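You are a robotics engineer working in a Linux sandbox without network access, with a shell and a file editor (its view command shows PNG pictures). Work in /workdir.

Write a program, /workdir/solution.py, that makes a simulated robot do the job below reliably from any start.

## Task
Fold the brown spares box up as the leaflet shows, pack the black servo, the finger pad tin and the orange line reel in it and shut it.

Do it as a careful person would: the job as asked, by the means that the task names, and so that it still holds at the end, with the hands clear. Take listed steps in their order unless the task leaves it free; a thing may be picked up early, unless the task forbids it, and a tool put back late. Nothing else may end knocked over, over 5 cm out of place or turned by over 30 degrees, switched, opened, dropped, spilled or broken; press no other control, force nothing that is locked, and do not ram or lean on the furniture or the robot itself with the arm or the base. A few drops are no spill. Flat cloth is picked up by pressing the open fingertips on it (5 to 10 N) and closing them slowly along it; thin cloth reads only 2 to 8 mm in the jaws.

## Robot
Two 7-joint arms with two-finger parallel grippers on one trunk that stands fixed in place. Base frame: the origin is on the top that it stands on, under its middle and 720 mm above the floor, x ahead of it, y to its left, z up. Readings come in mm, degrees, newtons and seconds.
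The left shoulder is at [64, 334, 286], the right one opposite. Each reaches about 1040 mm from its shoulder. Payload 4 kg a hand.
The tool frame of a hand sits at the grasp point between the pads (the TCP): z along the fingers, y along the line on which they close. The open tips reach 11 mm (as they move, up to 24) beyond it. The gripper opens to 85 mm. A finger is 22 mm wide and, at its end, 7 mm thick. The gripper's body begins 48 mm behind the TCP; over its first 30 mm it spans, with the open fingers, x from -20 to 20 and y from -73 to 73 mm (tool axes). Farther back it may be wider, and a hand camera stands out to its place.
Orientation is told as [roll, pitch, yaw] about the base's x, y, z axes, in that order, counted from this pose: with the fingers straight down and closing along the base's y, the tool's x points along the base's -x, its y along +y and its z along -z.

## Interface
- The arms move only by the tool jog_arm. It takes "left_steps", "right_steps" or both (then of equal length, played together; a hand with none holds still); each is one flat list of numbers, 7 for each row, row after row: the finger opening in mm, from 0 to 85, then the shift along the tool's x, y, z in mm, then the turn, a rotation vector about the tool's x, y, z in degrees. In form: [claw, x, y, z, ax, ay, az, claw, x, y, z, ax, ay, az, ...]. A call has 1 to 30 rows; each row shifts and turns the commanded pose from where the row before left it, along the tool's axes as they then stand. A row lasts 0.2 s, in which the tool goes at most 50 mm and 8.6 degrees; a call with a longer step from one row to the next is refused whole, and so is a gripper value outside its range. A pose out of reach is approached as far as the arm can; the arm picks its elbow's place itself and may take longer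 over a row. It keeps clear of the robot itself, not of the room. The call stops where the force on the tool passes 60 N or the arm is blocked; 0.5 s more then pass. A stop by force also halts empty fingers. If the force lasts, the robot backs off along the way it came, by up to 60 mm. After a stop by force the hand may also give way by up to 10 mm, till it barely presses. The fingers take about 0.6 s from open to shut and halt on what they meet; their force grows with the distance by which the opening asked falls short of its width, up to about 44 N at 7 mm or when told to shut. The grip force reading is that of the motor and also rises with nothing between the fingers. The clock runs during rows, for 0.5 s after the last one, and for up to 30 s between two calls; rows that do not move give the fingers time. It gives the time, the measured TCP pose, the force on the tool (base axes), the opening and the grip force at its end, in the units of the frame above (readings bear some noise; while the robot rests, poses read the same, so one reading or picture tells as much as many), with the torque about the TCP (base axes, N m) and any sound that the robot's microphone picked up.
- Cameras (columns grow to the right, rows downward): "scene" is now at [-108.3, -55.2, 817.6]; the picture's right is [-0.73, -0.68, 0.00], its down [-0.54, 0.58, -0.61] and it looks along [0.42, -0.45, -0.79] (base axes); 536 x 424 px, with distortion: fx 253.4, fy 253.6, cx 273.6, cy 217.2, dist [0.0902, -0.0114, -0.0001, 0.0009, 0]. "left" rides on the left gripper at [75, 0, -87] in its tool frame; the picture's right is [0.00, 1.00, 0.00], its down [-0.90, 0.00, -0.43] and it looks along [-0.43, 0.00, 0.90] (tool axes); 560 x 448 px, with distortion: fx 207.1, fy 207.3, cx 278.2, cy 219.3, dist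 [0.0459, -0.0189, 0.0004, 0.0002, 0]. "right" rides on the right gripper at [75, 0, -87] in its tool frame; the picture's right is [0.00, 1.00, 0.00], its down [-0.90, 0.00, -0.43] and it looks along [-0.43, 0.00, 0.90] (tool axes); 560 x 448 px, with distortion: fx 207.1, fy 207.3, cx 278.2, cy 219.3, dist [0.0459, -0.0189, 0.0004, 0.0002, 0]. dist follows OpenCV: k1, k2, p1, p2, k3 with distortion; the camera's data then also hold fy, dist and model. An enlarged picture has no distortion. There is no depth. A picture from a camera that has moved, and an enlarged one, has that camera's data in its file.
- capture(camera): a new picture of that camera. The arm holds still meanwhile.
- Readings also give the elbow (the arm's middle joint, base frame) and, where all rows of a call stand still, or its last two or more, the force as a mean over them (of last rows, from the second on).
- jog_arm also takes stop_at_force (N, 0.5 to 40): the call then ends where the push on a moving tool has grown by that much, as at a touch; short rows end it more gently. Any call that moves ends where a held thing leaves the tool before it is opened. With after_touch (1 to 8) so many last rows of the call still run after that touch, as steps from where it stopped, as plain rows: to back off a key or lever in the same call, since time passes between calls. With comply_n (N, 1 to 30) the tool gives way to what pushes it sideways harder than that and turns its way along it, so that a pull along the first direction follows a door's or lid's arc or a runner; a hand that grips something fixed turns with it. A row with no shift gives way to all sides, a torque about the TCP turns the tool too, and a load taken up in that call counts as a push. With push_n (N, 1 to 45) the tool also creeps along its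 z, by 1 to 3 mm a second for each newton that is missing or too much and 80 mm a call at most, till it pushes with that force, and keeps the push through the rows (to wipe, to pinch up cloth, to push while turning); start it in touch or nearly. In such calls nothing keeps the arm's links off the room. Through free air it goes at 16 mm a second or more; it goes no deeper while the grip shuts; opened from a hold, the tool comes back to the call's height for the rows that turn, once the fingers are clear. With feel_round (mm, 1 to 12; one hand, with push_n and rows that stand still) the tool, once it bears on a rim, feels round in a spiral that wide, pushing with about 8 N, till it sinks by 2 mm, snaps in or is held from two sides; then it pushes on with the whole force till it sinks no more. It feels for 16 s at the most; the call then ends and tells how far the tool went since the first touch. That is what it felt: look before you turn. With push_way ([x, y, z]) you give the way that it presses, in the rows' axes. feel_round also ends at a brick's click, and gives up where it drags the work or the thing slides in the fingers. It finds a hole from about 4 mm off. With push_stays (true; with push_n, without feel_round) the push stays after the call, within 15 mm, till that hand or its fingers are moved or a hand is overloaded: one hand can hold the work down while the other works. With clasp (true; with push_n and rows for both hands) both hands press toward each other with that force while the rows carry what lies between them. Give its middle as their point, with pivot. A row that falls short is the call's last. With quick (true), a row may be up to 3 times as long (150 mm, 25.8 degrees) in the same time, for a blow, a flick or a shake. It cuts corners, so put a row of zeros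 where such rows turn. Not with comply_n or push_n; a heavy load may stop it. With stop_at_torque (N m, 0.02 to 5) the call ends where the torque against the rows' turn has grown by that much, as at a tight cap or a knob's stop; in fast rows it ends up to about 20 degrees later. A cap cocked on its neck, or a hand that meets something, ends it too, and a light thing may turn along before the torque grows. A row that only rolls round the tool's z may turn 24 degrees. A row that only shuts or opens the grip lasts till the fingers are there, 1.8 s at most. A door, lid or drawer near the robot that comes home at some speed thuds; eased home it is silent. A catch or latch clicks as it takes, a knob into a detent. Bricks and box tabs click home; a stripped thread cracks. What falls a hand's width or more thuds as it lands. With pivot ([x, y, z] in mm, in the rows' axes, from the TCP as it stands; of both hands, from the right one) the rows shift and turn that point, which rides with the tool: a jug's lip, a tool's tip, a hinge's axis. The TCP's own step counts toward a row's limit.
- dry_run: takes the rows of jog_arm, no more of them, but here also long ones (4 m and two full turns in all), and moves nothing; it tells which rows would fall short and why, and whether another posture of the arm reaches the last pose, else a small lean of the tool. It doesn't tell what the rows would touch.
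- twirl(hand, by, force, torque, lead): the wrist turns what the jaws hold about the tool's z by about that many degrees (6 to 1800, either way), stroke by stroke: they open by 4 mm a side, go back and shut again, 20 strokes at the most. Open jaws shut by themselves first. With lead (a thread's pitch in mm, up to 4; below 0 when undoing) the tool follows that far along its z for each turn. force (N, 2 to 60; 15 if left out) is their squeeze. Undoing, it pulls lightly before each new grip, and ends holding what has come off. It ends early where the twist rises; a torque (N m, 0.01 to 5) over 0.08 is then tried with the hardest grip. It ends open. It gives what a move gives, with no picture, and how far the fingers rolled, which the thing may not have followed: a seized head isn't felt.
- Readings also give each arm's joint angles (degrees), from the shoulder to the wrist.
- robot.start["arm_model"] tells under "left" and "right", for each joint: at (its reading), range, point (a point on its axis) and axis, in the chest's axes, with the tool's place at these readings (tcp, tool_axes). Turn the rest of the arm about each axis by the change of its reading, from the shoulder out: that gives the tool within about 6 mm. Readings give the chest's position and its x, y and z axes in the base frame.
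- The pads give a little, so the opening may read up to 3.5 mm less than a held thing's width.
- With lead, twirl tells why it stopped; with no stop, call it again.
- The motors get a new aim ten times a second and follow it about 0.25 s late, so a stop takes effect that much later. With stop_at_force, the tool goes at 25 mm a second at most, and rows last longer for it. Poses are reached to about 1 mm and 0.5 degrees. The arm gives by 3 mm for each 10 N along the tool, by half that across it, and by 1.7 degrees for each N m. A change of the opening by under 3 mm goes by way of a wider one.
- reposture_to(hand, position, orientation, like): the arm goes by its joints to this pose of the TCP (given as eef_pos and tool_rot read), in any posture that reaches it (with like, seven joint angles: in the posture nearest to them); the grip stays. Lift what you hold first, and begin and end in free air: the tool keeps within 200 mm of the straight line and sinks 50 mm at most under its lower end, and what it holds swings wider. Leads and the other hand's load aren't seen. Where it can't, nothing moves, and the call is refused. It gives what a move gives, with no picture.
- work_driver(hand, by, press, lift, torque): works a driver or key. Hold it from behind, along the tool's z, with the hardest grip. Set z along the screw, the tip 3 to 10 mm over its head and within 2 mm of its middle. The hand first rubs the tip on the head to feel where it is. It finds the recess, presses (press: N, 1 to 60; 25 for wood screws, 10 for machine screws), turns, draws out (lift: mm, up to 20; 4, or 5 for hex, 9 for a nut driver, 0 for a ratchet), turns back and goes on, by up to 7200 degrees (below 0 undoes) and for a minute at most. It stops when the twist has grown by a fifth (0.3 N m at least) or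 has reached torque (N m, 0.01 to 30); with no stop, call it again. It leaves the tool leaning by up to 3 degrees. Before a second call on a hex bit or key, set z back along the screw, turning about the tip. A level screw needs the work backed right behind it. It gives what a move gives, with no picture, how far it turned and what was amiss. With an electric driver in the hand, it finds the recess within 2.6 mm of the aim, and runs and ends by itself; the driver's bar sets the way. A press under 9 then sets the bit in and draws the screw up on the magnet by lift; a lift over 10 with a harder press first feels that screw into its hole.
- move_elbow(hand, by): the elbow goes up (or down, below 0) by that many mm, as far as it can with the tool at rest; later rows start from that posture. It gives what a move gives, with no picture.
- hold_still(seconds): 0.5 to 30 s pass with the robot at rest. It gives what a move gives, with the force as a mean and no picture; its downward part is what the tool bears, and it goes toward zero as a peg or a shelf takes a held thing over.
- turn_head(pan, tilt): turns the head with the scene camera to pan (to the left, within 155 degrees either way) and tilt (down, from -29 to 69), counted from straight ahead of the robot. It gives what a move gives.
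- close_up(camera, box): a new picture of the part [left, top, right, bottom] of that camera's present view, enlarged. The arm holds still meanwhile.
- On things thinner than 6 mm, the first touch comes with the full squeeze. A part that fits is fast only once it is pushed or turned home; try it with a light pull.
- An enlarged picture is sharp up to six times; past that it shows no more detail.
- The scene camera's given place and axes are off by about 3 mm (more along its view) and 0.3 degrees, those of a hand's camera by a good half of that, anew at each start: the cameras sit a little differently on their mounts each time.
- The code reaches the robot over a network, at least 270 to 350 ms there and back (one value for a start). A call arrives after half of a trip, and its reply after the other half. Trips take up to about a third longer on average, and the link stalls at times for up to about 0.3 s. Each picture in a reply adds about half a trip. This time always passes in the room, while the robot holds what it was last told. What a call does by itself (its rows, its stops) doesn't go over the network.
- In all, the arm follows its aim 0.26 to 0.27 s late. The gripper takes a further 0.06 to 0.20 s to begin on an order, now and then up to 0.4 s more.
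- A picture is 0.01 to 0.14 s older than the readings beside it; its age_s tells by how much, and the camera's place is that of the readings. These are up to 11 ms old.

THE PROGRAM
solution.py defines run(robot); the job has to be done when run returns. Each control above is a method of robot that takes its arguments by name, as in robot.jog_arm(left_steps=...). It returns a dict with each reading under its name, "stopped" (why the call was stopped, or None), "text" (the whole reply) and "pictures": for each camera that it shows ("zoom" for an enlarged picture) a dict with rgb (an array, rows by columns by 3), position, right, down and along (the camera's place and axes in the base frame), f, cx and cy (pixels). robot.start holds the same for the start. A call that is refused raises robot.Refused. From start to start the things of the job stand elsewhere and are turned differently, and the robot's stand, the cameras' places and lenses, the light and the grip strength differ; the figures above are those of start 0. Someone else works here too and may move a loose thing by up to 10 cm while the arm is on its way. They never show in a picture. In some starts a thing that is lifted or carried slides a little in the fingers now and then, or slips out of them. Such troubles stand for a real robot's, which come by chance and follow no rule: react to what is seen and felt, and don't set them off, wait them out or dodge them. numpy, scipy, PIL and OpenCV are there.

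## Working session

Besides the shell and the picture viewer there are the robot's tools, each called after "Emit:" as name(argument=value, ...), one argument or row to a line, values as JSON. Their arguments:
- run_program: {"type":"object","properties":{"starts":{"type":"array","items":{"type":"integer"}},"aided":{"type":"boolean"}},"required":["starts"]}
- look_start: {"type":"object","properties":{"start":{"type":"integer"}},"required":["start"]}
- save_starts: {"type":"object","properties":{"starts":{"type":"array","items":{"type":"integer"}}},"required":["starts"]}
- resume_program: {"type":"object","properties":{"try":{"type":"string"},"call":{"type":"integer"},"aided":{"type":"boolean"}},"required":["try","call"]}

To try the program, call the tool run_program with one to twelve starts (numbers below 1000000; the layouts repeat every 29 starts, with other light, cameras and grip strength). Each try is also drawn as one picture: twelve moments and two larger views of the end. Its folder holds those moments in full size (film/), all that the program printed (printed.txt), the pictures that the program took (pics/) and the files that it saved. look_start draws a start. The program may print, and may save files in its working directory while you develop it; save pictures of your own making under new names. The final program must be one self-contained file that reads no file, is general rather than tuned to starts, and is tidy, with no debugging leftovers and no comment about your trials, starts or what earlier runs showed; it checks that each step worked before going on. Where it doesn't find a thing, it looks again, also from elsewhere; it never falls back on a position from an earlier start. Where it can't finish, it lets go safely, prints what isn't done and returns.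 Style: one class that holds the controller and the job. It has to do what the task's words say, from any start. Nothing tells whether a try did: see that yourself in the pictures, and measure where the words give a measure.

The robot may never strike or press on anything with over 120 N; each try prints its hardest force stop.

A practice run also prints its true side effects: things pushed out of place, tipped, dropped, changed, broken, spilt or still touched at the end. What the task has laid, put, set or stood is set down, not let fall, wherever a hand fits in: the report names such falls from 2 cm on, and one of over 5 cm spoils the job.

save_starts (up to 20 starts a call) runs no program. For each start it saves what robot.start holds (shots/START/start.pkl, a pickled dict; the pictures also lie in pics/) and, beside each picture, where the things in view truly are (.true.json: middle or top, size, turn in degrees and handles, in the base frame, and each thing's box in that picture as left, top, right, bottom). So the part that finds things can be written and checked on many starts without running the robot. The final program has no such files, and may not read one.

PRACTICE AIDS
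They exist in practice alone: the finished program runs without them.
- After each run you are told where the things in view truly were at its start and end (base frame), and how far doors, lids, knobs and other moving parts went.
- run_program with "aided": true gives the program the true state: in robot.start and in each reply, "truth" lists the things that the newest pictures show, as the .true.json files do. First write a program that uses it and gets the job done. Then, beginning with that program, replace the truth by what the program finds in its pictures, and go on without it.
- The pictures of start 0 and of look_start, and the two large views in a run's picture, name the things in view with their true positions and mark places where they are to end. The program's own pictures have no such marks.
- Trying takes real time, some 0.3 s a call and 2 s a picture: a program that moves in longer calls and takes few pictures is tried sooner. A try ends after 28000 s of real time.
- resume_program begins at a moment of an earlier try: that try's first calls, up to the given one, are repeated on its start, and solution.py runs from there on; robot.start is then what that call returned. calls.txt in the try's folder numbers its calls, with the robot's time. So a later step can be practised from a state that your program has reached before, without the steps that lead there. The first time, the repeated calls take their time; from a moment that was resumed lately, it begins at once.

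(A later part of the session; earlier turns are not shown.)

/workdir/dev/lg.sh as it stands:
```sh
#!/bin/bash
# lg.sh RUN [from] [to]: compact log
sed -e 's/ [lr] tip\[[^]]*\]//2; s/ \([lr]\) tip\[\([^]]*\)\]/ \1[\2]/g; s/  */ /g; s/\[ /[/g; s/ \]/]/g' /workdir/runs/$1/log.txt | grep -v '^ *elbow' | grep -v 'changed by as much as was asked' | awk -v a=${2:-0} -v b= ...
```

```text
truly, at the start (base frame, mm): brown spares box middle [233.0, 197.0, 2.0], turned -5.0 degrees; black servo middle [169.0, -198.0, 10.0], turned 165.0 degrees; brown spares box inside top [233.0, 199.0, 3.0], turned -5.0 degrees; finger pad tin middle [261.0, -74.0, 10.0], turned -125.0 degrees; orange line reel middle [399.0, -44.0, 10.0], turned 27.0 degrees; leaflet middle [490.0, 226.0, 133.0], turned -90.0 degrees; brown spares box right lid wing middle [359.0, 428.0, 2.0], turned to 0.0 degrees (shut 90.0, open 0.0); brown spares box right back ear middle [358.0, 308.0, 2.0], turned to 0.0 degrees (shut 90.0, open 0.0); brown spares box right front ear middle [338.0, 65.0, 2.0], turned to -0.0 degrees (shut 90.0, open 0.0); brown spares box right side middle [348.0, 187.0, 2.0], turned to 0.0 degrees (shut 90.0, open 0.0); brown spares box lid middle [253.0, 434.0, 2.0], turned to 0.0 degrees (shut 90.0, open 0.0); brown spares box back wall middle [243.0, 318.0, 2.0], turned to -0.0 degrees (shut 90.0, open 0.0); brown spares box inner wall middle [218.0, 21.0, 2.0], turned to 0.0 degrees (shut 90.0, open 0.0); brown spares box lid flap middle [262.0, 545.0, 2.0], turned to 0.0 degrees (shut 90.0, open 0.0); brown spares box wall top middle [220.0, 49.0, 2.0], turned to -0.0 degrees (shut 90.0, open 0.0); brown spares box front wall middle [223.0, 76.0, 2.0], turned to -0.0 degrees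 (shut 90.0, open 0.0)
truly, at the end (base frame, mm): brown spares box middle [341.0, -196.0, 2.0], turned 17.0 degrees; finger pad tin middle [309.0, -211.0, 13.0], turned -81.0 degrees; orange line reel middle [372.0, -191.0, 13.0], turned -90.0 degrees; leaflet middle [490.0, 226.0, 133.0], turned -90.0 degrees; brown spares box wall top middle [369.0, -285.0, 51.0], turned to 89.7 degrees (shut 90.0, open 0.0); brown spares box front wall middle [370.0, -288.0, 26.0], turned to 89.4 degrees (shut 90.0, open 0.0); brown spares box inner wall middle [368.0, -282.0, 26.0], turned to 89.4 degrees (shut 90.0, open 0.0); brown spares box right side middle [428.0, -168.0, 26.0], turned to 89.2 degrees (shut 90.0, open 0.0); brown spares box lid flap middle [321.0, -133.0, 233.0], turned to -0.5 degrees (shut 90.0, open 0.0); brown spares box left side middle [253.0, -224.0, 26.0], turned to 89.2 degrees (shut 90.0, open 0.0); brown spares box lid middle [311.0, -101.0, 127.0], turned to 56.5 degrees (shut 90.0, open 0.0); brown spares box right back ear middle [374.0, -86.0, 26.0], turned to 86.5 degrees (shut 90.0, open 0.0); brown spares box left lid wing middle [236.0, -145.0, 124.0], turned to 98.3 degrees (shut 90.0, open 0.0); brown spares box back wall middle [307.0, -89.0, 21.0], turned to 51.2 degrees (shut 90.0, open 0.0); brown spares box left back ear middle [251.0, -125.0, 26.0], turned to 86.5 degrees (shut 90.0, open 0.0)
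truly, parts that move: brown spares box right lid wing turns from 90 (shut) to 0 (open) degrees: 0 at the start, -0.1 to 172 on the way, 94.9 at the end; brown spares box right back ear turns from 90 (shut) to 0 (open) degrees: 0 at the start, -73.5 to 148.5 on the way, 86.5 at the end; brown spares box right front ear turns from 90 (shut) to 0 (open) degrees: -0 at the start, -67 to 157.7 on the way, 89.6 at the end; brown spares box right side turns from 90 (shut) to 0 (open) degrees: 0 at the start, 0 to 159.6 on the way, 89.2 at the end; brown spares box lid turns from 90 (shut) to 0 (open) degrees: 0 at the start, -8.5 to 92.5 on the way, 56.5 at the end; brown spares box back wall turns from 90 (shut) to 0 (open) degrees: -0 at the start, -0.4 to 91.3 on the way, 51.2 at the end; brown spares box inner wall turns from 90 (shut) to 0 (open) degrees: 0 at the start, 0 to 109.8 on the way, 89.4 at the end; brown spares box lid flap turns from 90 (shut) to 0 (open) degrees: 0 at the start, -25.3 to 114.1 on the way, -0.5 at the end
end 1122.7 ['back wall'] setbacks 4

start 1: the program ran to its end; ended at 750 s after 361 calls; force stops 0; side effects: none; picture: runs/066_start1/film.png
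truly, at the start (base frame, mm): brown spares box middle [182.0, 86.0, 2.0], turned 17.0 degrees; black servo middle [147.0, -233.0, 10.0], turned -152.0 degrees; brown spares box inside top [182.0, 87.0, 3.0], turned 17.0 degrees; finger pad tin middle [56.0, -216.0, 10.0], turned -157.0 degrees; orange line reel middle [272.0, -225.0, 10.0], turned 97.0 degrees; brown spares box right front ear middle [328.0, 1.0, 2.0], turned to -0.0 degrees (shut 90.0, open 0.0); brown spares box inner wall middle [232.0, -84.0, 2.0], turned to 0.0 degrees (shut 90.0, open 0.0); brown spares box wall top middle [225.0, -57.0, 2.0], turned to -0.0 degrees (shut 90.0, open 0.0); brown spares box front wall middle [217.0, -31.0, 2.0], turned to -0.0 degrees (shut 90.0, open 0.0); leaflet middle [523.0, 153.0, 133.0], turned -92.0 degrees; brown spares box right side middle [294.0, 119.0, 2.0], turned to 0.0 degrees (shut 90.0, open 0.0); brown spares box left front ear middle [106.0, -65.0, 2.0], turned to -0.0 degrees (shut 90.0, open 0.0); brown spares box right back ear middle [259.0, 234.0, 2.0], turned to 0.0 degrees (shut 90.0, open 0.0); brown spares box left side middle [71.0, 52.0, 2.0], turned to 0.0 degrees (shut 90.0, open 0.0); brown spares box back wall middle [148.0, 202.0, 2.0], turned to -0.0 degrees (shut 90.0, open 0.0)
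truly, at the end (base frame, mm): brown spares box middle [394.0, -205.0, 2.0], turned 40.0 degrees; leaflet middle [523.0, 153.0, 133.0], turned -92.0 degrees; brown spares box wall top middle [453.0, -277.0, 51.0], turned to 89.6 degrees (shut 90.0, open 0.0); brown spares box front wall middle [455.0, -280.0, 26.0], turned to 89.4 degrees (shut 90.0, open 0.0); brown spares box inner wall middle [451.0, -274.0, 26.0], turned to 89.6 degrees (shut 90.0, open 0.0); brown spares box lid flap middle [448.0, -271.0, 27.0], turned to 86.1 degrees (shut 90.0, open 0.0); brown spares box left side middle [323.0, -263.0, 26.0], turned to 89.4 degrees (shut 90.0, open 0.0); brown spares box left lid wing middle [326.0, -255.0, 30.0], turned to 97.9 degrees (shut 90.0, open 0.0); brown spares box lid middle [389.0, -199.0, 49.0], turned to 93.6 degrees (shut 90.0, open 0.0); brown spares box right side middle [465.0, -147.0, 26.0], turned to 89.4 degrees (shut 90.0, open 0.0); brown spares box back wall middle [332.0, -130.0, 26.0], turned to 87.5 degrees (shut 90.0, open 0.0)
truly, parts that move: brown spares box right front ear turns from 90 (shut) to 0 (open) degrees: -0 at the start, -78.7 to 154.3 on the way, 89.6 at the end; brown spares box inner wall turns from 90 (shut) to 0 (open) degrees: 0 at the start, 0 to 108.3 on the way, 89.6 at the end; brown spares box wall top turns from 90 (shut) to 0 (open) degrees: -0 at the start, -0 to 96.3 on the way, 89.6 at the end; brown spares box front wall turns from 90 (shut) to 0 (open) degrees: -0 at the start, -0.1 to 90.9 on the way, 89.4 at the end; brown spares box right side turns from 90 (shut) to 0 (open) degrees: 0 at the start, 0 to 161.3 on the way, 89.4 at the end; brown spares box left front ear turns from 90 (shut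) to 0 (open) degrees: -0 at the start, -77.8 to 155.6 on the way, 89.6 at the end; brown spares box right back ear turns from 90 (shut) to 0 (open) degrees: 0 at the start, -78.6 to 156.3 on the way, 89.4 at the end; brown spares box left side turns from 90 (shut) to 0 (open) degrees: 0 at the start, 0 to 161 on the way, 89.4 at the end
end 750.1 ['lid'] setbacks 1.2000000000000002

start 13: the program ran to its end; ended at 989 s after 455 calls; force stops 0; side effects: none; picture: runs/066_start13/film.png
truly, at the start (base frame, mm): brown spares box middle [192.0, 140.0, 2.0], turned -19.0 degrees; black servo middle [44.0, -211.0, 10.0], turned -23.0 degrees; brown spares box inside top [193.0, 142.0, 3.0], turned -19.0 degrees; finger pad tin middle [143.0, -237.0, 10.0], turned 167.0 degrees; orange line reel middle [378.0, -135.0, 10.0], turned -105.0 degrees; leaflet middle [509.0, 190.0, 133.0], turned -90.0 degrees; brown spares box right side middle [302.0, 103.0, 2.0], turned to 0.0 degrees (shut 90.0, open 0.0); brown spares box right back ear middle [341.0, 217.0, 2.0], turned to 0.0 degrees (shut 90.0, open 0.0); brown spares box right front ear middle [263.0, -13.0, 2.0], turned to -0.0 degrees (shut 90.0, open 0.0); brown spares box right lid wing middle [371.0, 334.0, 2.0], turned to 0.0 degrees (shut 90.0, open 0.0); brown spares box back wall middle [232.0, 255.0, 2.0], turned to -0.0 degrees (shut 90.0, open 0.0); brown spares box front wall middle [153.0, 26.0, 2.0], turned to -0.0 degrees (shut 90.0, open 0.0); brown spares box wall top middle [144.0, -1.0, 2.0], turned to -0.0 degrees (shut 90.0, open 0.0)
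truly, at the end (base frame, mm): brown spares box middle [194.0, 138.0, 2.0], turned -19.0 degrees; black servo middle [546.0, 508.0, 10.0], turned 30.0 degrees; brown spares box inside top [195.0, 139.0, 3.0], turned -19.0 degrees; finger pad tin middle [58.0, -285.0, 10.0], turned 169.0 degrees; orange line reel middle [378.0, -135.0, 10.0], turned -105.0 degrees; brown spares box lid flap middle [307.0, 468.0, 2.0], turned to 0.0 degrees (shut 90.0, open 0.0); brown spares box lid middle [271.0, 362.0, 2.0], turned to 0.0 degrees (shut 90.0, open 0.0); brown spares box right lid wing middle [372.0, 331.0, 2.0], turned to -0.0 degrees (shut 90.0, open 0.0); brown spares box left lid wing middle [171.0, 400.0, 2.0], turned to 0.3 degrees (shut 90.0, open 0.0); brown spares box right back ear middle [336.0, 211.0, 24.0], turned to -38.0 degrees (shut 90.0, open 0.0); brown spares box back wall middle [233.0, 253.0, 2.0], turned to -0.0 degrees (shut 90.0, open 0.0); leaflet middle [509.0, 190.0, 133.0], turned -90.0 degrees; brown spares box left back ear middle [123.0, 290.0, 2.0], turned to 0.1 degrees (shut 90.0, open 0.0); brown spares box right front ear middle [262.0, -8.0, 24.0], turned to -38.0 degrees (shut 90.0, open 0.0); brown spares box right side middle [283.0, 108.0, 26.0], turned to 84.6 degrees (shut 90.0, open 0.0); brown spares box inner wall middle [137.0, -29.0, 2.0], turned to -0.0 degrees (shut 90.0, open 0.0)
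truly, parts that move: brown spares box right side turns from 90 (shut) to 0 (open) degrees: 0 at the start, -0.1 to 161.3 on the way, 84.6 at the end; brown spares box right back ear turns from 90 (shut) to 0 (open) degrees: 0 at the start, -78.6 to 0.1 on the way, -38 at the end; brown spares box right front ear turns from 90 (shut) to 0 (open) degrees: -0 at the start, -78.7 to -0 on the way, -38 at the end; brown spares box right lid wing turns from 90 (shut) to 0 (open) degrees: 0 at the start, 0 to 0 on the way, -0 at the end; brown spares box back wall turns from 90 (shut) to 0 (open) degrees: -0 at the start, -0 to 0.3 on the way, -0 at the end; brown spares box front wall turns from 90 (shut) to 0 (open) degrees: -0 at the start, -0 to -0 on the way, 0 at the end; brown spares box wall top turns from 90 (shut) to 0 (open) degrees: -0 at the start, -0 to -0 on the way, -0 at the end; brown spares box inner wall turns from 90 (shut) to 0 (open) degrees: 0 at the start, 0 to 0 on the way, -0 at the end
end 989.1 ['right side'] setbacks 4.4

start 2: the program ran to its end; ended at 714 s after 318 calls; force stops 0; side effects: none; picture: runs/066_start2/film.png
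truly, at the start (base frame, mm): brown spares box middle [225.0, 120.0, 2.0], turned -5.0 degrees; black servo middle [64.0, -155.0, 10.0], turned 34.0 degrees; brown spares box inside top [225.0, 122.0, 3.0], turned -5.0 degrees; finger pad tin middle [166.0, -149.0, 10.0], turned -140.0 degrees; orange line reel middle [465.0, -87.0, 10.0], turned 90.0 degrees; leaflet middle [515.0, 276.0, 133.0], turned -86.0 degrees; brown spares box right side middle [341.0, 110.0, 2.0], turned to 0.0 degrees (shut 90.0, open 0.0); brown spares box right back ear middle [351.0, 231.0, 2.0], turned to 0.0 degrees (shut 90.0, open 0.0); brown spares box right front ear middle [330.0, -12.0, 2.0], turned to -0.0 degrees (shut 90.0, open 0.0); brown spares box back wall middle [235.0, 241.0, 2.0], turned to -0.0 degrees (shut 90.0, open 0.0); brown spares box right lid wing middle [351.0, 351.0, 2.0], turned to 0.0 degrees (shut 90.0, open 0.0); brown spares box front wall middle [215.0, -1.0, 2.0], turned to -0.0 degrees (shut 90.0, open 0.0); brown spares box wall top middle [213.0, -29.0, 2.0], turned to -0.0 degrees (shut 90.0, open 0.0); brown spares box lid middle [245.0, 356.0, 2.0], turned to 0.0 degrees (shut 90.0, open 0.0); brown spares box inner wall middle [210.0, -56.0, 2.0], turned to 0.0 degrees (shut 90.0, open 0.0); brown spares box left side middle [109.0, 130.0, 2.0], turned to 0.0 degrees (shut 90.0, open 0.0)
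truly, at the end (base frame, mm): brown spares box inside top [415.0, -148.0, 3.0], turned 47.0 degrees; leaflet middle [515.0, 276.0, 133.0], turned -86.0 degrees; brown spares box left side middle [353.0, -216.0, 26.0], turned to 89.5 degrees (shut 90.0, open 0.0); brown spares box left lid wing middle [355.0, -208.0, 28.0], turned to 97.6 degrees (shut 90.0, open 0.0); brown spares box wall top middle [484.0, -213.0, 51.0], turned to 88.7 degrees (shut 90.0, open 0.0); brown spares box front wall middle [487.0, -215.0, 26.0], turned to 89.4 degrees (shut 90.0, open 0.0); brown spares box inner wall middle [481.0, -210.0, 27.0], turned to 90.5 degrees (shut 90.0, open 0.0); brown spares box lid flap middle [478.0, -207.0, 25.0], turned to 85.5 degrees (shut 90.0, open 0.0); brown spares box lid middle [411.0, -144.0, 48.0], turned to 94.2 degrees (shut 90.0, open 0.0); brown spares box back wall middle [345.0, -82.0, 26.0], turned to 87.6 degrees (shut 90.0, open 0.0); brown spares box right side middle [479.0, -82.0, 26.0], turned to 89.5 degrees (shut 90.0, open 0.0)
truly, parts that move: brown spares box right side turns from 90 (shut) to 0 (open) degrees: 0 at the start, 0 to 160.2 on the way, 89.5 at the end; brown spares box right back ear turns from 90 (shut) to 0 (open) degrees: 0 at the start, -75.4 to 155.2 on the way, 89.5 at the end; brown spares box right front ear turns from 90 (shut) to 0 (open) degrees: -0 at the start, -69.9 to 158.6 on the way, 89.6 at the end; brown spares box back wall turns from 90 (shut) to 0 (open) degrees: -0 at the start, -0.2 to 90.5 on the way, 87.6 at the end; brown spares box right lid wing turns from 90 (shut) to 0 (open) degrees: 0 at the start, 0 to 172 on the way, 98.3 at the end; brown spares box front wall turns from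 90 (shut) to 0 (open) degrees: -0 at the start, -0.1 to 91.2 on the way, 89.4 at the end; brown spares box wall top turns from 90 (shut) to 0 (open) degrees: -0 at the start, -0 to 96.6 on the way, 88.7 at the end; brown spares box lid turns from 90 (shut) to 0 (open) degrees: 0 at the start, -0.4 to 94.2 on the way, 94.2 at the end
end 714.3 ['lid'] setbacks 0

start 4: the program ran to its end; ended at 896 s after 372 calls; force stops 0; side effects: none; picture: runs/066_start4/film.png
truly, at the start (base frame, mm): brown spares box middle [312.0, -425.0, 2.0], turned 18.0 degrees; black servo middle [511.0, -378.0, 10.0], turned -103.0 degrees; brown spares box inside top [312.0, -424.0, 3.0], turned 18.0 degrees; finger pad tin middle [494.0, -666.0, 10.0], turned 139.0 degrees; orange line reel middle [563.0, -531.0, 10.0], turned 55.0 degrees; leaflet middle [422.0, -25.0, 133.0], turned -34.0 degrees; brown spares box right lid wing middle [337.0, -164.0, 2.0], turned to 0.0 degrees (shut 90.0, open 0.0); brown spares box left front ear middle [241.0, -578.0, 2.0], turned to -0.0 degrees (shut 90.0, open 0.0); brown spares box lid flap middle [202.0, -94.0, 2.0], turned to 0.0 degrees (shut 90.0, open 0.0); brown spares box inner wall middle [368.0, -593.0, 2.0], turned to 0.0 degrees (shut 90.0, open 0.0); brown spares box lid middle [237.0, -200.0, 2.0], turned to 0.0 degrees (shut 90.0, open 0.0); brown spares box wall top middle [359.0, -567.0, 2.0], turned to -0.0 degrees (shut 90.0, open 0.0); brown spares box front wall middle [350.0, -540.0, 2.0], turned to -0.0 degrees (shut 90.0, open 0.0); brown spares box right back ear middle [384.0, -274.0, 2.0], turned to 0.0 degrees (shut 90.0, open 0.0); brown spares box left side middle [202.0,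 -462.0, 2.0], turned to 0.0 degrees (shut 90.0, open 0.0); brown spares box back wall middle [274.0, -310.0, 2.0], turned to -0.0 degrees (shut 90.0, open 0.0)
truly, at the end (base frame, mm): brown spares box middle [492.0, -371.0, 2.0], turned 67.0 degrees; brown spares box inside top [490.0, -370.0, 3.0], turned 67.0 degrees; finger pad tin middle [483.0, -403.0, 13.0], turned 129.0 degrees; orange line reel middle [509.0, -342.0, 13.0], turned 65.0 degrees; leaflet middle [422.0, -25.0, 133.0], turned -34.0 degrees; brown spares box left lid wing middle [444.0, -442.0, 91.0], turned to 97.0 degrees (shut 90.0, open 0.0); brown spares box left side middle [456.0, -454.0, 26.0], turned to 91.4 degrees (shut 90.0, open 0.0); brown spares box lid middle [465.0, -359.0, 104.0], turned to 61.8 degrees (shut 90.0, open 0.0); brown spares box back wall middle [400.0, -331.0, 26.0], turned to 82.1 degrees (shut 90.0, open 0.0); brown spares box lid flap middle [539.0, -391.0, 177.0], turned to -33.4 degrees (shut 90.0, open 0.0); brown spares box right side middle [528.0, -287.0, 26.0], turned to 91.4 degrees (shut 90.0, open 0.0)
truly, parts that move: brown spares box right lid wing turns from 90 (shut) to 0 (open) degrees: 0 at the start, 0 to 172 on the way, 99.6 at the end; brown spares box left front ear turns from 90 (shut) to 0 (open) degrees: -0 at the start, -76.8 to 161.1 on the way, 89.6 at the end; brown spares box lid flap turns from 90 (shut) to 0 (open) degrees: 0 at the start, -88.1 to 113.3 on the way, -33.4 at the end; brown spares box inner wall turns from 90 (shut) to 0 (open) degrees: 0 at the start, 0 to 108.2 on the way, 92 at the end; brown spares box lid turns from 90 (shut) to 0 (open) degrees: 0 at the start, -6.3 to 94.8 on the way, 61.8 at the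 end; brown spares box wall top turns from 90 (shut) to 0 (open) degrees: -0 at the start, -0 to 96.5 on the way, 87.2 at the end; brown spares box front wall turns from 90 (shut) to 0 (open) degrees: -0 at the start, -0.1 to 90.8 on the way, 89.4 at the end; brown spares box right back ear turns from 90 (shut) to 0 (open) degrees: 0 at the start, -77.2 to 153.5 on the way, 89.4 at the end
end 895.5 ['back wall'] setbacks 4

start 6: the program ran to its end; ended at 267 s after 107 calls; force stops 0; side effects: none; picture: runs/066_start6/film.png
truly, at the start (base frame, mm): brown spares box middle [262.0, -264.0, 2.0], turned 71.0 degrees; black servo middle [549.0, -523.0, 10.0], turned -80.0 degrees; brown spares box inside top [260.0, -263.0, 3.0], turned 71.0 degrees; finger pad tin middle [384.0, -461.0, 10.0], turned -135.0 degrees; orange line reel middle [608.0, -432.0, 10.0], turned -154.0 degrees; leaflet middle [325.0, 44.0, 133.0], turned -43.0 degrees; brown spares box right side middle [299.0, -154.0, 2.0], turned to 0.0 degrees (shut 90.0, open 0.0); brown spares box right front ear middle [415.0, -193.0, 2.0], turned to -0.0 degrees (shut 90.0, open 0.0); brown spares box right back ear middle [185.0, -115.0, 2.0], turned to 0.0 degrees (shut 90.0, open 0.0); brown spares box front wall middle [377.0, -303.0, 2.0], turned to -0.0 degrees (shut 90.0, open 0.0); brown spares box wall top middle [403.0, -312.0, 2.0], turned to -0.0 degrees (shut 90.0, open 0.0); brown spares box back wall middle [147.0, -225.0, 2.0], turned to -0.0 degrees (shut 90.0, open 0.0); brown spares box right lid wing middle [69.0, -86.0, 2.0], turned to 0.0 degrees (shut 90.0, open 0.0)
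truly, at the end (base frame, mm): brown spares box middle [262.0, -264.0, 2.0], turned 71.0 degrees; black servo middle [549.0, -523.0, 10.0], turned -80.0 degrees; brown spares box inside top [260.0, -263.0, 3.0], turned 71.0 degrees; finger pad tin middle [384.0, -461.0, 10.0], turned -135.0 degrees; orange line reel middle [608.0, -432.0, 10.0], turned -154.0 degrees; leaflet middle [325.0, 44.0, 133.0], turned -43.0 degrees; brown spares box right lid wing middle [69.0, -86.0, 2.0], turned to 0.0 degrees (shut 90.0, open 0.0); brown spares box right back ear middle [185.0, -115.0, 2.0], turned to 0.0 degrees (shut 90.0, open 0.0); brown spares box left front ear middle [340.0, -413.0, 2.0], turned to -0.0 degrees (shut 90.0, open 0.0); brown spares box right side middle [299.0, -154.0, 2.0], turned to 0.0 degrees (shut 90.0, open 0.0); brown spares box lid middle [37.0, -187.0, 2.0], turned to 0.0 degrees (shut 90.0, open 0.0); brown spares box back wall middle [147.0, -225.0, 2.0], turned to -0.0 degrees (shut 90.0, open 0.0); brown spares box lid flap middle [-68.0, -151.0, 2.0], turned to 0.0 degrees (shut 90.0, open 0.0); brown spares box inner wall middle [429.0, -321.0, 2.0], turned to 0.0 degrees (shut 90.0, open 0.0); brown spares box wall top middle [403.0, -312.0, 2.0], turned to -0.0 degrees (shut 90.0, open 0.0); brown spares box front wall middle [377.0, -303.0, 2.0], turned to -0.0 degrees (shut 90.0, open 0.0)
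truly, parts that move: brown spares box right side turns from 90 (shut) to 0 (open) degrees: 0 at the start, 0 to 0 on the way, 0 at the end; brown spares box right front ear turns from 90 (shut) to 0 (open) degrees: -0 at the start, -0 to -0 on the way, -0 at the end; brown spares box right back ear turns from 90 (shut) to 0 (open) degrees: 0 at the start, 0 to 0 on the way, 0 at the end; brown spares box front wall turns from 90 (shut) to 0 (open) degrees: -0 at the start, -0 to -0 on the way, -0 at the end; brown spares box wall top turns from 90 (shut) to 0 (open) degrees: -0 at the start, -0 to -0 on the way, -0 at the end; brown spares box back wall turns from 90 (shut) to 0 (open) degrees: -0 at the start, -0 to -0 on the way, -0 at the end; brown spares box right lid wing turns from 90 (shut) to 0 (open) degrees: 0 at the start, 0 to 0 on the way, 0 at the end; brown spares box left front ear turns from 90 (shut) to 0 (open) degrees: -0 at the start, -0 to -0 on the way, -0 at the end
end 266.3 [] setbacks 4

start 15: the program ran to its end; ended at 800 s after 351 calls; force stops 0; side effects: none; picture: runs/066_start15/film.png
truly, at the start (base frame, mm): brown spares box middle [242.0, -196.0, 2.0], turned 78.0 degrees; black servo middle [244.0, -458.0, 10.0], turned -44.0 degrees; brown spares box inside top [240.0, -196.0, 3.0], turned 78.0 degrees; finger pad tin middle [419.0, -571.0, 10.0], turned 59.0 degrees; orange line reel middle [443.0, -476.0, 10.0], turned 94.0 degrees; leaflet middle [425.0, 27.0, 133.0], turned -45.0 degrees; brown spares box right front ear middle [386.0, -108.0, 2.0], turned to -0.0 degrees (shut 90.0, open 0.0); brown spares box right side middle [266.0, -82.0, 2.0], turned to 0.0 degrees (shut 90.0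, open 0.0); brown spares box inner wall middle [415.0, -233.0, 2.0], turned to 0.0 degrees (shut 90.0, open 0.0); brown spares box wall top middle [388.0, -227.0, 2.0], turned to -0.0 degrees (shut 90.0, open 0.0); brown spares box left front ear middle [337.0, -335.0, 2.0], turned to -0.0 degrees (shut 90.0, open 0.0); brown spares box front wall middle [360.0, -221.0, 2.0], turned to -0.0 degrees (shut 90.0, open 0.0); brown spares box right back ear middle [148.0, -57.0, 2.0], turned to 0.0 degrees (shut 90.0, open 0.0); brown spares box left side middle [218.0, -310.0, 2.0], turned to 0.0 degrees (shut 90.0, open 0.0); brown spares box back wall middle [123.0, -171.0, 2.0], turned to -0.0 degrees (shut 90.0, open 0.0); brown spares box right lid wing middle [29.0, -42.0, 2.0], turned to 0.0 degrees (shut 90.0, open 0.0)
truly, at the end (base frame, mm): leaflet middle [425.0, 27.0, 133.0], turned -45.0 degrees; brown spares box left side middle [450.0, -453.0, 26.0], turned to 89.5 degrees (shut 90.0, open 0.0); brown spares box back wall middle [400.0, -328.0, 26.0], turned to 87.7 degrees (shut 90.0, open 0.0); brown spares box lid middle [483.0, -367.0, 48.0], turned to 94.0 degrees (shut 90.0, open 0.0); brown spares box wall top middle [574.0, -409.0, 51.0], turned to 84.9 degrees (shut 90.0, open 0.0); brown spares box inner wall middle [570.0, -408.0, 27.0], turned to 94.7 degrees (shut 90.0, open 0.0)
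truly, parts that move: brown spares box right front ear turns from 90 (shut) to 0 (open) degrees: -0 at the start, -77 to 149.8 on the way, 89.6 at the end; brown spares box right side turns from 90 (shut) to 0 (open) degrees: 0 at the start, 0 to 160.8 on the way, 89.5 at the end; brown spares box inner wall turns from 90 (shut) to 0 (open) degrees: 0 at the start, 0 to 109.1 on the way, 94.7 at the end; brown spares box wall top turns from 90 (shut) to 0 (open) degrees: -0 at the start, -0 to 96.5 on the way, 84.9 at the end; brown spares box left front ear turns from 90 (shut) to 0 (open) degrees: -0 at the start, -67.1 to 156.6 on the way, 89.6 at the end; brown spares box front wall turns from 90 (shut) to 0 (open) degrees: -0 at the start, -0.1 to 90.9 on the way, 89.5 at the end; brown spares box right back ear turns from 90 (shut) to 0 (open) degrees: 0 at the start, -77 to 151.3 on the way, 89.4 at the end; brown spares box left side turns from 90 (shut) to 0 (open) degrees: 0 at the start, 0 to 159.6 on the way, 89.5 at the end
end 799.9 ['lid'] setbacks 1

start 10: the program ran to its end; ended at 724 s after 311 calls; force stops 0; side effects: none; picture: runs/066_start10/film.png
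truly, at the start (base frame, mm): brown spares box middle [298.0, -388.0, 2.0], turned 56.0 degrees; black servo middle [426.0, -625.0, 10.0], turned -110.0 degrees; brown spares box inside top [297.0, -387.0, 3.0], turned 56.0 degrees; finger pad tin middle [485.0, -560.0, 10.0], turned 134.0 degrees; orange line reel middle [632.0, -613.0, 10.0], turned 91.0 degrees; leaflet middle [479.0, -60.0, 133.0], turned -50.0 degrees; brown spares box right front ear middle [464.0, -359.0, 2.0], turned to -0.0 degrees (shut 90.0, open 0.0); brown spares box right side middle [362.0, -291.0, 2.0], turned to 0.0 degrees (shut 90.0, open 0.0); brown spares box wall top middle [422.0, -470.0, 2.0], turned to -0.0 degrees (shut 90.0, open 0.0); brown spares box front wall middle [399.0, -455.0, 2.0], turned to -0.0 degrees (shut 90.0, open 0.0); brown spares box inner wall middle [445.0, -485.0, 2.0], turned to 0.0 degrees (shut 90.0, open 0.0); brown spares box right back ear middle [262.0, -224.0, 2.0], turned to 0.0 degrees (shut 90.0, open 0.0); brown spares box left front ear middle [336.0, -552.0, 2.0], turned to -0.0 degrees (shut 90.0, open 0.0); brown spares box back wall middle [197.0, -320.0, 2.0], turned to -0.0 degrees (shut 90.0, open 0.0); brown spares box left side middle [234.0, -484.0, 2.0], turned to 0.0 degrees (shut 90.0, open 0.0); brown spares box right lid wing middle [156.0, -166.0, 2.0], turned to 0.0 degrees (shut 90.0, open 0.0)
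truly, at the end (base frame, mm): brown spares box left side middle [399.0, -460.0, 26.0], turned to 89.5 degrees (shut 90.0, open 0.0); leaflet middle [479.0, -60.0, 133.0], turned -50.0 degrees; brown spares box wall top middle [526.0, -429.0, 51.0], turned to 85.5 degrees (shut 90.0, open 0.0); brown spares box lid middle [440.0, -378.0, 48.0], turned to 94.2 degrees (shut 90.0, open 0.0); brown spares box inner wall middle [523.0, -427.0, 27.0], turned to 93.8 degrees (shut 90.0, open 0.0); brown spares box front wall middle [529.0, -431.0, 26.0], turned to 89.4 degrees (shut 90.0, open 0.0); brown spares box back wall middle [362.0, -332.0, 26.0], turned to 87.6 degrees (shut 90.0, open 0.0)
truly, parts that move: brown spares box right front ear turns from 90 (shut) to 0 (open) degrees: -0 at the start, -77.9 to 149.1 on the way, 89.6 at the end; brown spares box right side turns from 90 (shut) to 0 (open) degrees: 0 at the start, 0 to 161 on the way, 89.5 at the end; brown spares box wall top turns from 90 (shut) to 0 (open) degrees: -0 at the start, -0 to 96.8 on the way, 85.5 at the end; brown spares box front wall turns from 90 (shut) to 0 (open) degrees: -0 at the start, -0 to 91 on the way, 89.4 at the end; brown spares box inner wall turns from 90 (shut) to 0 (open) degrees: 0 at the start, 0 to 109.5 on the way, 93.8 at the end; brown spares box right back ear turns from 90 (shut) to 0 (open) degrees: 0 at the start, -77.8 to 148.6 on the way, 89.5 at the end; brown spares box left front ear turns from 90 (shut) to 0 (open) degrees: -0 at the start, -76.1 to 149.6 on the way, 89.6 at the end; brown spares box back wall turns from 90 (shut) to 0 (open) degrees: -0 at the start, -0.8 to 90.5 on the way, 87.6 at the end
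end 723.5 ['lid'] setbacks 1

start 17: the program ran to its end; ended at 719 s after 332 calls; force stops 0; side effects: none; picture: runs/066_start17/film.png
truly, at the start (base frame, mm): brown spares box middle [259.0, 289.0, 2.0], turned 17.0 degrees; black servo middle [91.0, -174.0, 10.0], turned -64.0 degrees; brown spares box inside top [258.0, 291.0, 3.0], turned 17.0 degrees; finger pad tin middle [96.0, 142.0, 10.0], turned 12.0 degrees; orange line reel middle [238.0, -94.0, 10.0], turned 108.0 degrees; leaflet middle [530.0, 357.0, 133.0], turned -88.0 degrees; brown spares box right lid wing middle [288.0, 551.0, 2.0], turned to 0.0 degrees (shut 90.0, open 0.0); brown spares box inner wall middle [311.0, 121.0, 2.0], turned to 0.0 degrees (shut 90.0, open 0.0); brown spares box right back ear middle [333.0, 439.0, 2.0], turned to 0.0 degrees (shut 90.0, open 0.0); brown spares box wall top middle [303.0, 147.0, 2.0], turned to -0.0 degrees (shut 90.0, open 0.0); brown spares box front wall middle [295.0, 173.0, 2.0], turned to -0.0 degrees (shut 90.0, open 0.0); brown spares box right front ear middle [406.0, 207.0, 2.0], turned to -0.0 degrees (shut 90.0, open 0.0); brown spares box left front ear middle [185.0, 138.0, 2.0], turned to -0.0 degrees (shut 90.0, open 0.0); brown spares box right side middle [370.0, 324.0, 2.0], turned to 0.0 degrees (shut 90.0, open 0.0); brown spares box lid middle [188.0, 516.0, 2.0], turned to 0.0 degrees (shut 90.0, open 0.0); brown spares box back wall middle [223.0, 405.0, 2.0], turned to -0.0 degrees (shut 90.0, open 0.0)
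truly, at the end (base frame, mm): leaflet middle [530.0, 357.0, 133.0], turned -88.0 degrees; brown spares box wall top middle [338.0, -130.0, 51.0], turned to 85.6 degrees (shut 90.0, open 0.0); brown spares box front wall middle [338.0, -133.0, 26.0], turned to 89.4 degrees (shut 90.0, open 0.0); brown spares box inner wall middle [337.0, -126.0, 27.0], turned to 93.5 degrees (shut 90.0, open 0.0); brown spares box right side middle [417.0, -26.0, 26.0], turned to 90.0 degrees (shut 90.0, open 0.0); brown spares box lid middle [325.0, -30.0, 48.0], turned to 93.9 degrees (shut 90.0, open 0.0); brown spares box back wall middle [314.0, 60.0, 26.0], turned to 87.6 degrees (shut 90.0, open 0.0); brown spares box left side middle [235.0, -48.0, 26.0], turned to 89.5 degrees (shut 90.0, open 0.0)
truly, parts that move: brown spares box right lid wing turns from 90 (shut) to 0 (open) degrees: 0 at the start, 0 to 172 on the way, 99.2 at the end; brown spares box inner wall turns from 90 (shut) to 0 (open) degrees: 0 at the start, 0 to 108.9 on the way, 93.5 at the end; brown spares box right back ear turns from 90 (shut) to 0 (open) degrees: 0 at the start, -75.9 to 156.2 on the way, 89.4 at the end; brown spares box wall top turns from 90 (shut) to 0 (open) degrees: -0 at the start, -0 to 96.7 on the way, 85.6 at the end; brown spares box front wall turns from 90 (shut) to 0 (open) degrees: -0 at the start, -0.1 to 91.1 on the way, 89.4 at the end; brown spares box right front ear turns from 90 (shut) to 0 (open) degrees: -0 at the start, -70.5 to 167.1 on the way, 89.6 at the end; brown spares box left front ear turns from 90 (shut) to 0 (open) degrees: -0 at the start, -78.4 to 148.8 on the way, 89.6 at the end; brown spares box right side turns from 90 (shut) to 0 (open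) degrees: 0 at the start, -0.1 to 160.3 on the way, 90 at the end
end 718.8 ['lid'] setbacks 0.4
```

```bash
cd /workdir; cat /tmp/allf.txt; for s in 22 3 1 13 4 6 15 10 17; do echo "== $s"; dev/lg.sh 066_start$s | grep -E "setback|^ in |STOP|KEY|PLAN" | cut -c1-150; done
```

```text
== 5 end 636.5000000000008 ['lid'] setbacks 0
== 7 end 197.6 ['right back ear'] setbacks 1
== 8 end 561.9000000000004 ['lid'] setbacks 0
== 10 end 529.3000000000006 ['lid'] setbacks 0
== 11 end 224.00000000000003 ['right back ear'] setbacks 1
== 12 end 503.00000000000057 ['lid'] setbacks 0
== 14 end 528.5000000000005 ['lid'] setbacks 0
== 16 end 516.1000000000001 ['lid'] setbacks 0
== 17 end 593.7000000000007 ['lid'] setbacks 0
== 18 end 526.8000000000004 ['lid'] setbacks 0
== 19 end 536.0000000000005 ['lid'] setbacks 0
== 20 end 543.2000000000007 ['lid'] setbacks 0
== 21 end 634.2000000000003 ['lid'] setbacks 0
== 23 end 534.7000000000006 ['lid'] setbacks 0
== 24 end 557.0000000000006 ['lid'] setbacks 0
== 27 end 551.0000000000006 ['lid'] setbacks 0
== 28 end 536.8000000000005 ['lid'] setbacks 0
== 22
3 PLAN [228, -328, 63]RS,LS,RFE,LFE,RBE [215, -192, 9]LBE,FW,LF [233, -295, 11]RLW,LLW,BW,lid cpu 22
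135 STOP jog_arm stopped in row 3 (right hand): the held thing left the tool; the commanded pose is now the measured one
214 STOP jog_arm stopped in row 1 (right hand): the held thing left the tool; the commanded pose is now the measured one
 in check_grip < check_grip < carry_to < carry < carry < pack
214 509 . setback: the black servo is not in the hand: | 
== 3
3 PLAN [212, 209, -4]LS [208, 43, 11]RS,RFE,RBE [325, -125, 54]LFE,LBE,FW,RLW,LLW,LF,BW [321, -128, 17]lid cpu 27
 in fold
348 834 . setback: the lid did not stay folded: | 
352 PLAN [323, -126, 17]lid cpu 95
 in fold
378 923 . setback: the lid did not stay folded: | 
382 PLAN [322, -125, 17]lid cpu 129
 in fold
408 1010 . setback: the lid did not stay folded: | 
412 PLAN [319, -117, 18]lid cpu 172
 in fold
438 1102 . setback: the lid did not stay folded: | 
Not finished, as too many setbacks. Not folded: lid. Not packed: nothing.
== 1
2 PLAN [246, -76, 16]RS,LS,RFE,RBE,LBE [344, -140, 38]LFE,FW,RLW,LLW,LF,BW,lid cpu 18
27 STOP jog_arm stopped in row 8 (right hand): the held thing left the tool; the commanded pose is now the measured one
 in check_grip < check_grip < carry_to < carry < carry < park < clear_way < slide_to
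27 70 . setback: the orange line reel is not in the hand: | 
 in check_grip < check_grip < carry < carry < pack
251 540 . setback: the black servo is not in the hand: | 
282 STOP jog_arm stopped in row 3 (left hand): the held thing left the tool; the commanded pose is now the measured one
 in check_grip < check_grip < carry_to < carry < carry < pack
282 591 . setback: the finger pad tin is not in the hand: | 
== 13
3 PLAN [218, 221, -19]RS [256, -100, 18]LS,RFE,RBE,LBE [352, -147, 42]LFE,FW,RLW,LLW,LF,BW,lid cpu 20
 in check_grip < check_grip < carry < carry < park < clear_way < slide_to
53 144 . setback: the finger pad tin is not in the hand: | 
 in carry < carry < park < clear_way < slide_to
146 333 . setback: the finger pad tin did not stay where it was seen: | | box [1. -5.] 0.6 
150 PLAN [207, 31, 14]LS,RFE,RBE [335, -159, 42]LFE,LBE,FW,RLW,LLW,LF,BW,lid cpu 53
252 KEY left hand out of reach, approached as far as the arm can row 1 (row 1: the arm would meet the robot's body; short by 14.0 mm and 3.0 degrees)
 in must_move < bring < bring < seek_items < carry < carry < park < clear_way < slide_to
252 562 . setback: a move ended early (out of reach): | | box [1. -5.] -0.5 
261 PLAN [256, -100, 18]LS,RFE,RBE,LBE [352, -147, 42]LFE,FW,RLW,LLW,LF,BW,lid cpu 82
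 in carry < carry < park < clear_way < slide_to
355 767 . setback: the finger pad tin did not stay where it was seen: | | box [2. -6.] 0.0 
359 PLAN [207, 31, 14]LS,RFE,RBE [335, -159, 42]LFE,LBE,FW,RLW,LLW,LF,BW,lid cpu 106
 in carry < carry < park < clear_way < slide_to
452 979 . setback: the finger pad tin did not stay where it was seen: | 
Not finished, as too many setbacks. Not folded: left side, right front ear, left front ear, right back ear, left back ear, front wall, right lid wing,
== 4
2 PLAN [285, -347, 19]RS,LS,RFE,LFE,RBE [432, -377, 72]LBE,FW,RLW,LLW,LF [416, -331, 67]BW,lid cpu 17
 in fold
297 672 . setback: the lid did not stay folded: | 
301 PLAN [411, -330, 66]lid cpu 72
309 STOP jog_arm stopped in row 9 (left hand): the arm was blocked; the commanded pose is now the measured one
 in must_move < shut_lid < fold
309 720 . setback: a move ended early (stopped in row 9 (left hand): the arm was blocked; the commanded pose is now the measured one): | RLW109 lid61 
314 PLAN [417, -340, 68]lid cpu 82
 in fold
341 800 . setback: the lid did not stay folded: | 
345 PLAN [414, -338, 68]lid cpu 121
 in fold
370 882 . setback: the lid did not stay folded: | 
Not finished, as too many setbacks. Not folded: lid. Not packed: nothing.
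== 6
2 PLAN [261, -323, 71]RS,LS,RFE,LFE,RBE [413, -300, 80]LBE,FW,RLW,LLW,LF,BW,lid cpu 14
 in carry < carry < park < clear_way < slide_to
23 64 . setback: the black servo did not stay where it was seen: | 
27 PLAN [261, -323, 71]RS,LS,RFE,LFE,RBE [439, -325, 77]LBE,FW,RLW,LLW,LF,BW,lid cpu 30
 in carry < carry < park < clear_way < slide_to
47 120 . setback: the black servo did not stay where it was seen: | 
51 PLAN [261, -323, 71]RS,LS,RFE,LFE,RBE [426, -307, 80]LBE,FW,RLW,LLW,LF,BW,lid cpu 45
 in carry < carry < park < clear_way < slide_to
71 175 . setback: the black servo did not stay where it was seen: | 
75 PLAN [261, -323, 71]RS,LS,RFE,LFE,RBE [444, -299, 83]LBE,FW,RLW,LLW,LF [447, -314, 70]BW,lid cpu 67
 in carry < carry < park < clear_way < slide_to
105 260 . setback: the black servo did not stay where it was seen: | 
Not finished, as too many setbacks. Not folded: right side, left side, right front ear, left front ear, right back ear, left back ear, front wall, rig
== 15
3 PLAN [351, -339, 78]RS,LS,RFE,LFE,RBE [449, -330, 75]LBE,FW,RLW,LLW,LF,BW,lid cpu 15
 in bring < bring < carry_to < carry < carry < park < clear_way < slide_to
24 59 . setback: no free way for the arms: | 
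36 PLAN [184, -273, 78]RS,LS,RFE,LFE,RBE [415, -366, 89]LBE,FW,LLW [418, -332, 64]RLW,LF,BW,lid cpu 41
191 STOP jog_arm stopped in row 2 (right hand): the held thing left the tool; the commanded pose is now the measured one
== 10
2 PLAN [225, -341, 57]RS,LS,RFE,LFE,RBE [404, -395, 77]LBE,FW,RLW,LLW [385, -346, 61]LF,BW,lid cpu 19
142 STOP jog_arm stopped in row 29 (left hand): the arm was blocked; the commanded pose is now the measured one
 in must_move < roll_front < fold
142 338 . setback: a move ended early (stopped in row 29 (left hand): the arm was blocked; the commanded pose is now the measured one): | WT50 FW12 IW
147 PLAN [389, -349, 60]FW,RLW,LLW,LF,BW,lid cpu 48
== 17
2 PLAN [226, 207, 18]RS,LS,RFE,RBE [317, 34, 51]LFE,LBE,FW,RLW,LF [320, 45, 6]LLW,BW,lid cpu 24
158 STOP jog_arm stopped in row 2 (right hand): the held thing left the tool; the commanded pose is now the measured one
 in check_grip < check_grip < carry < carry < pack
238 528 . setback: the black servo is not in the hand: | 
```

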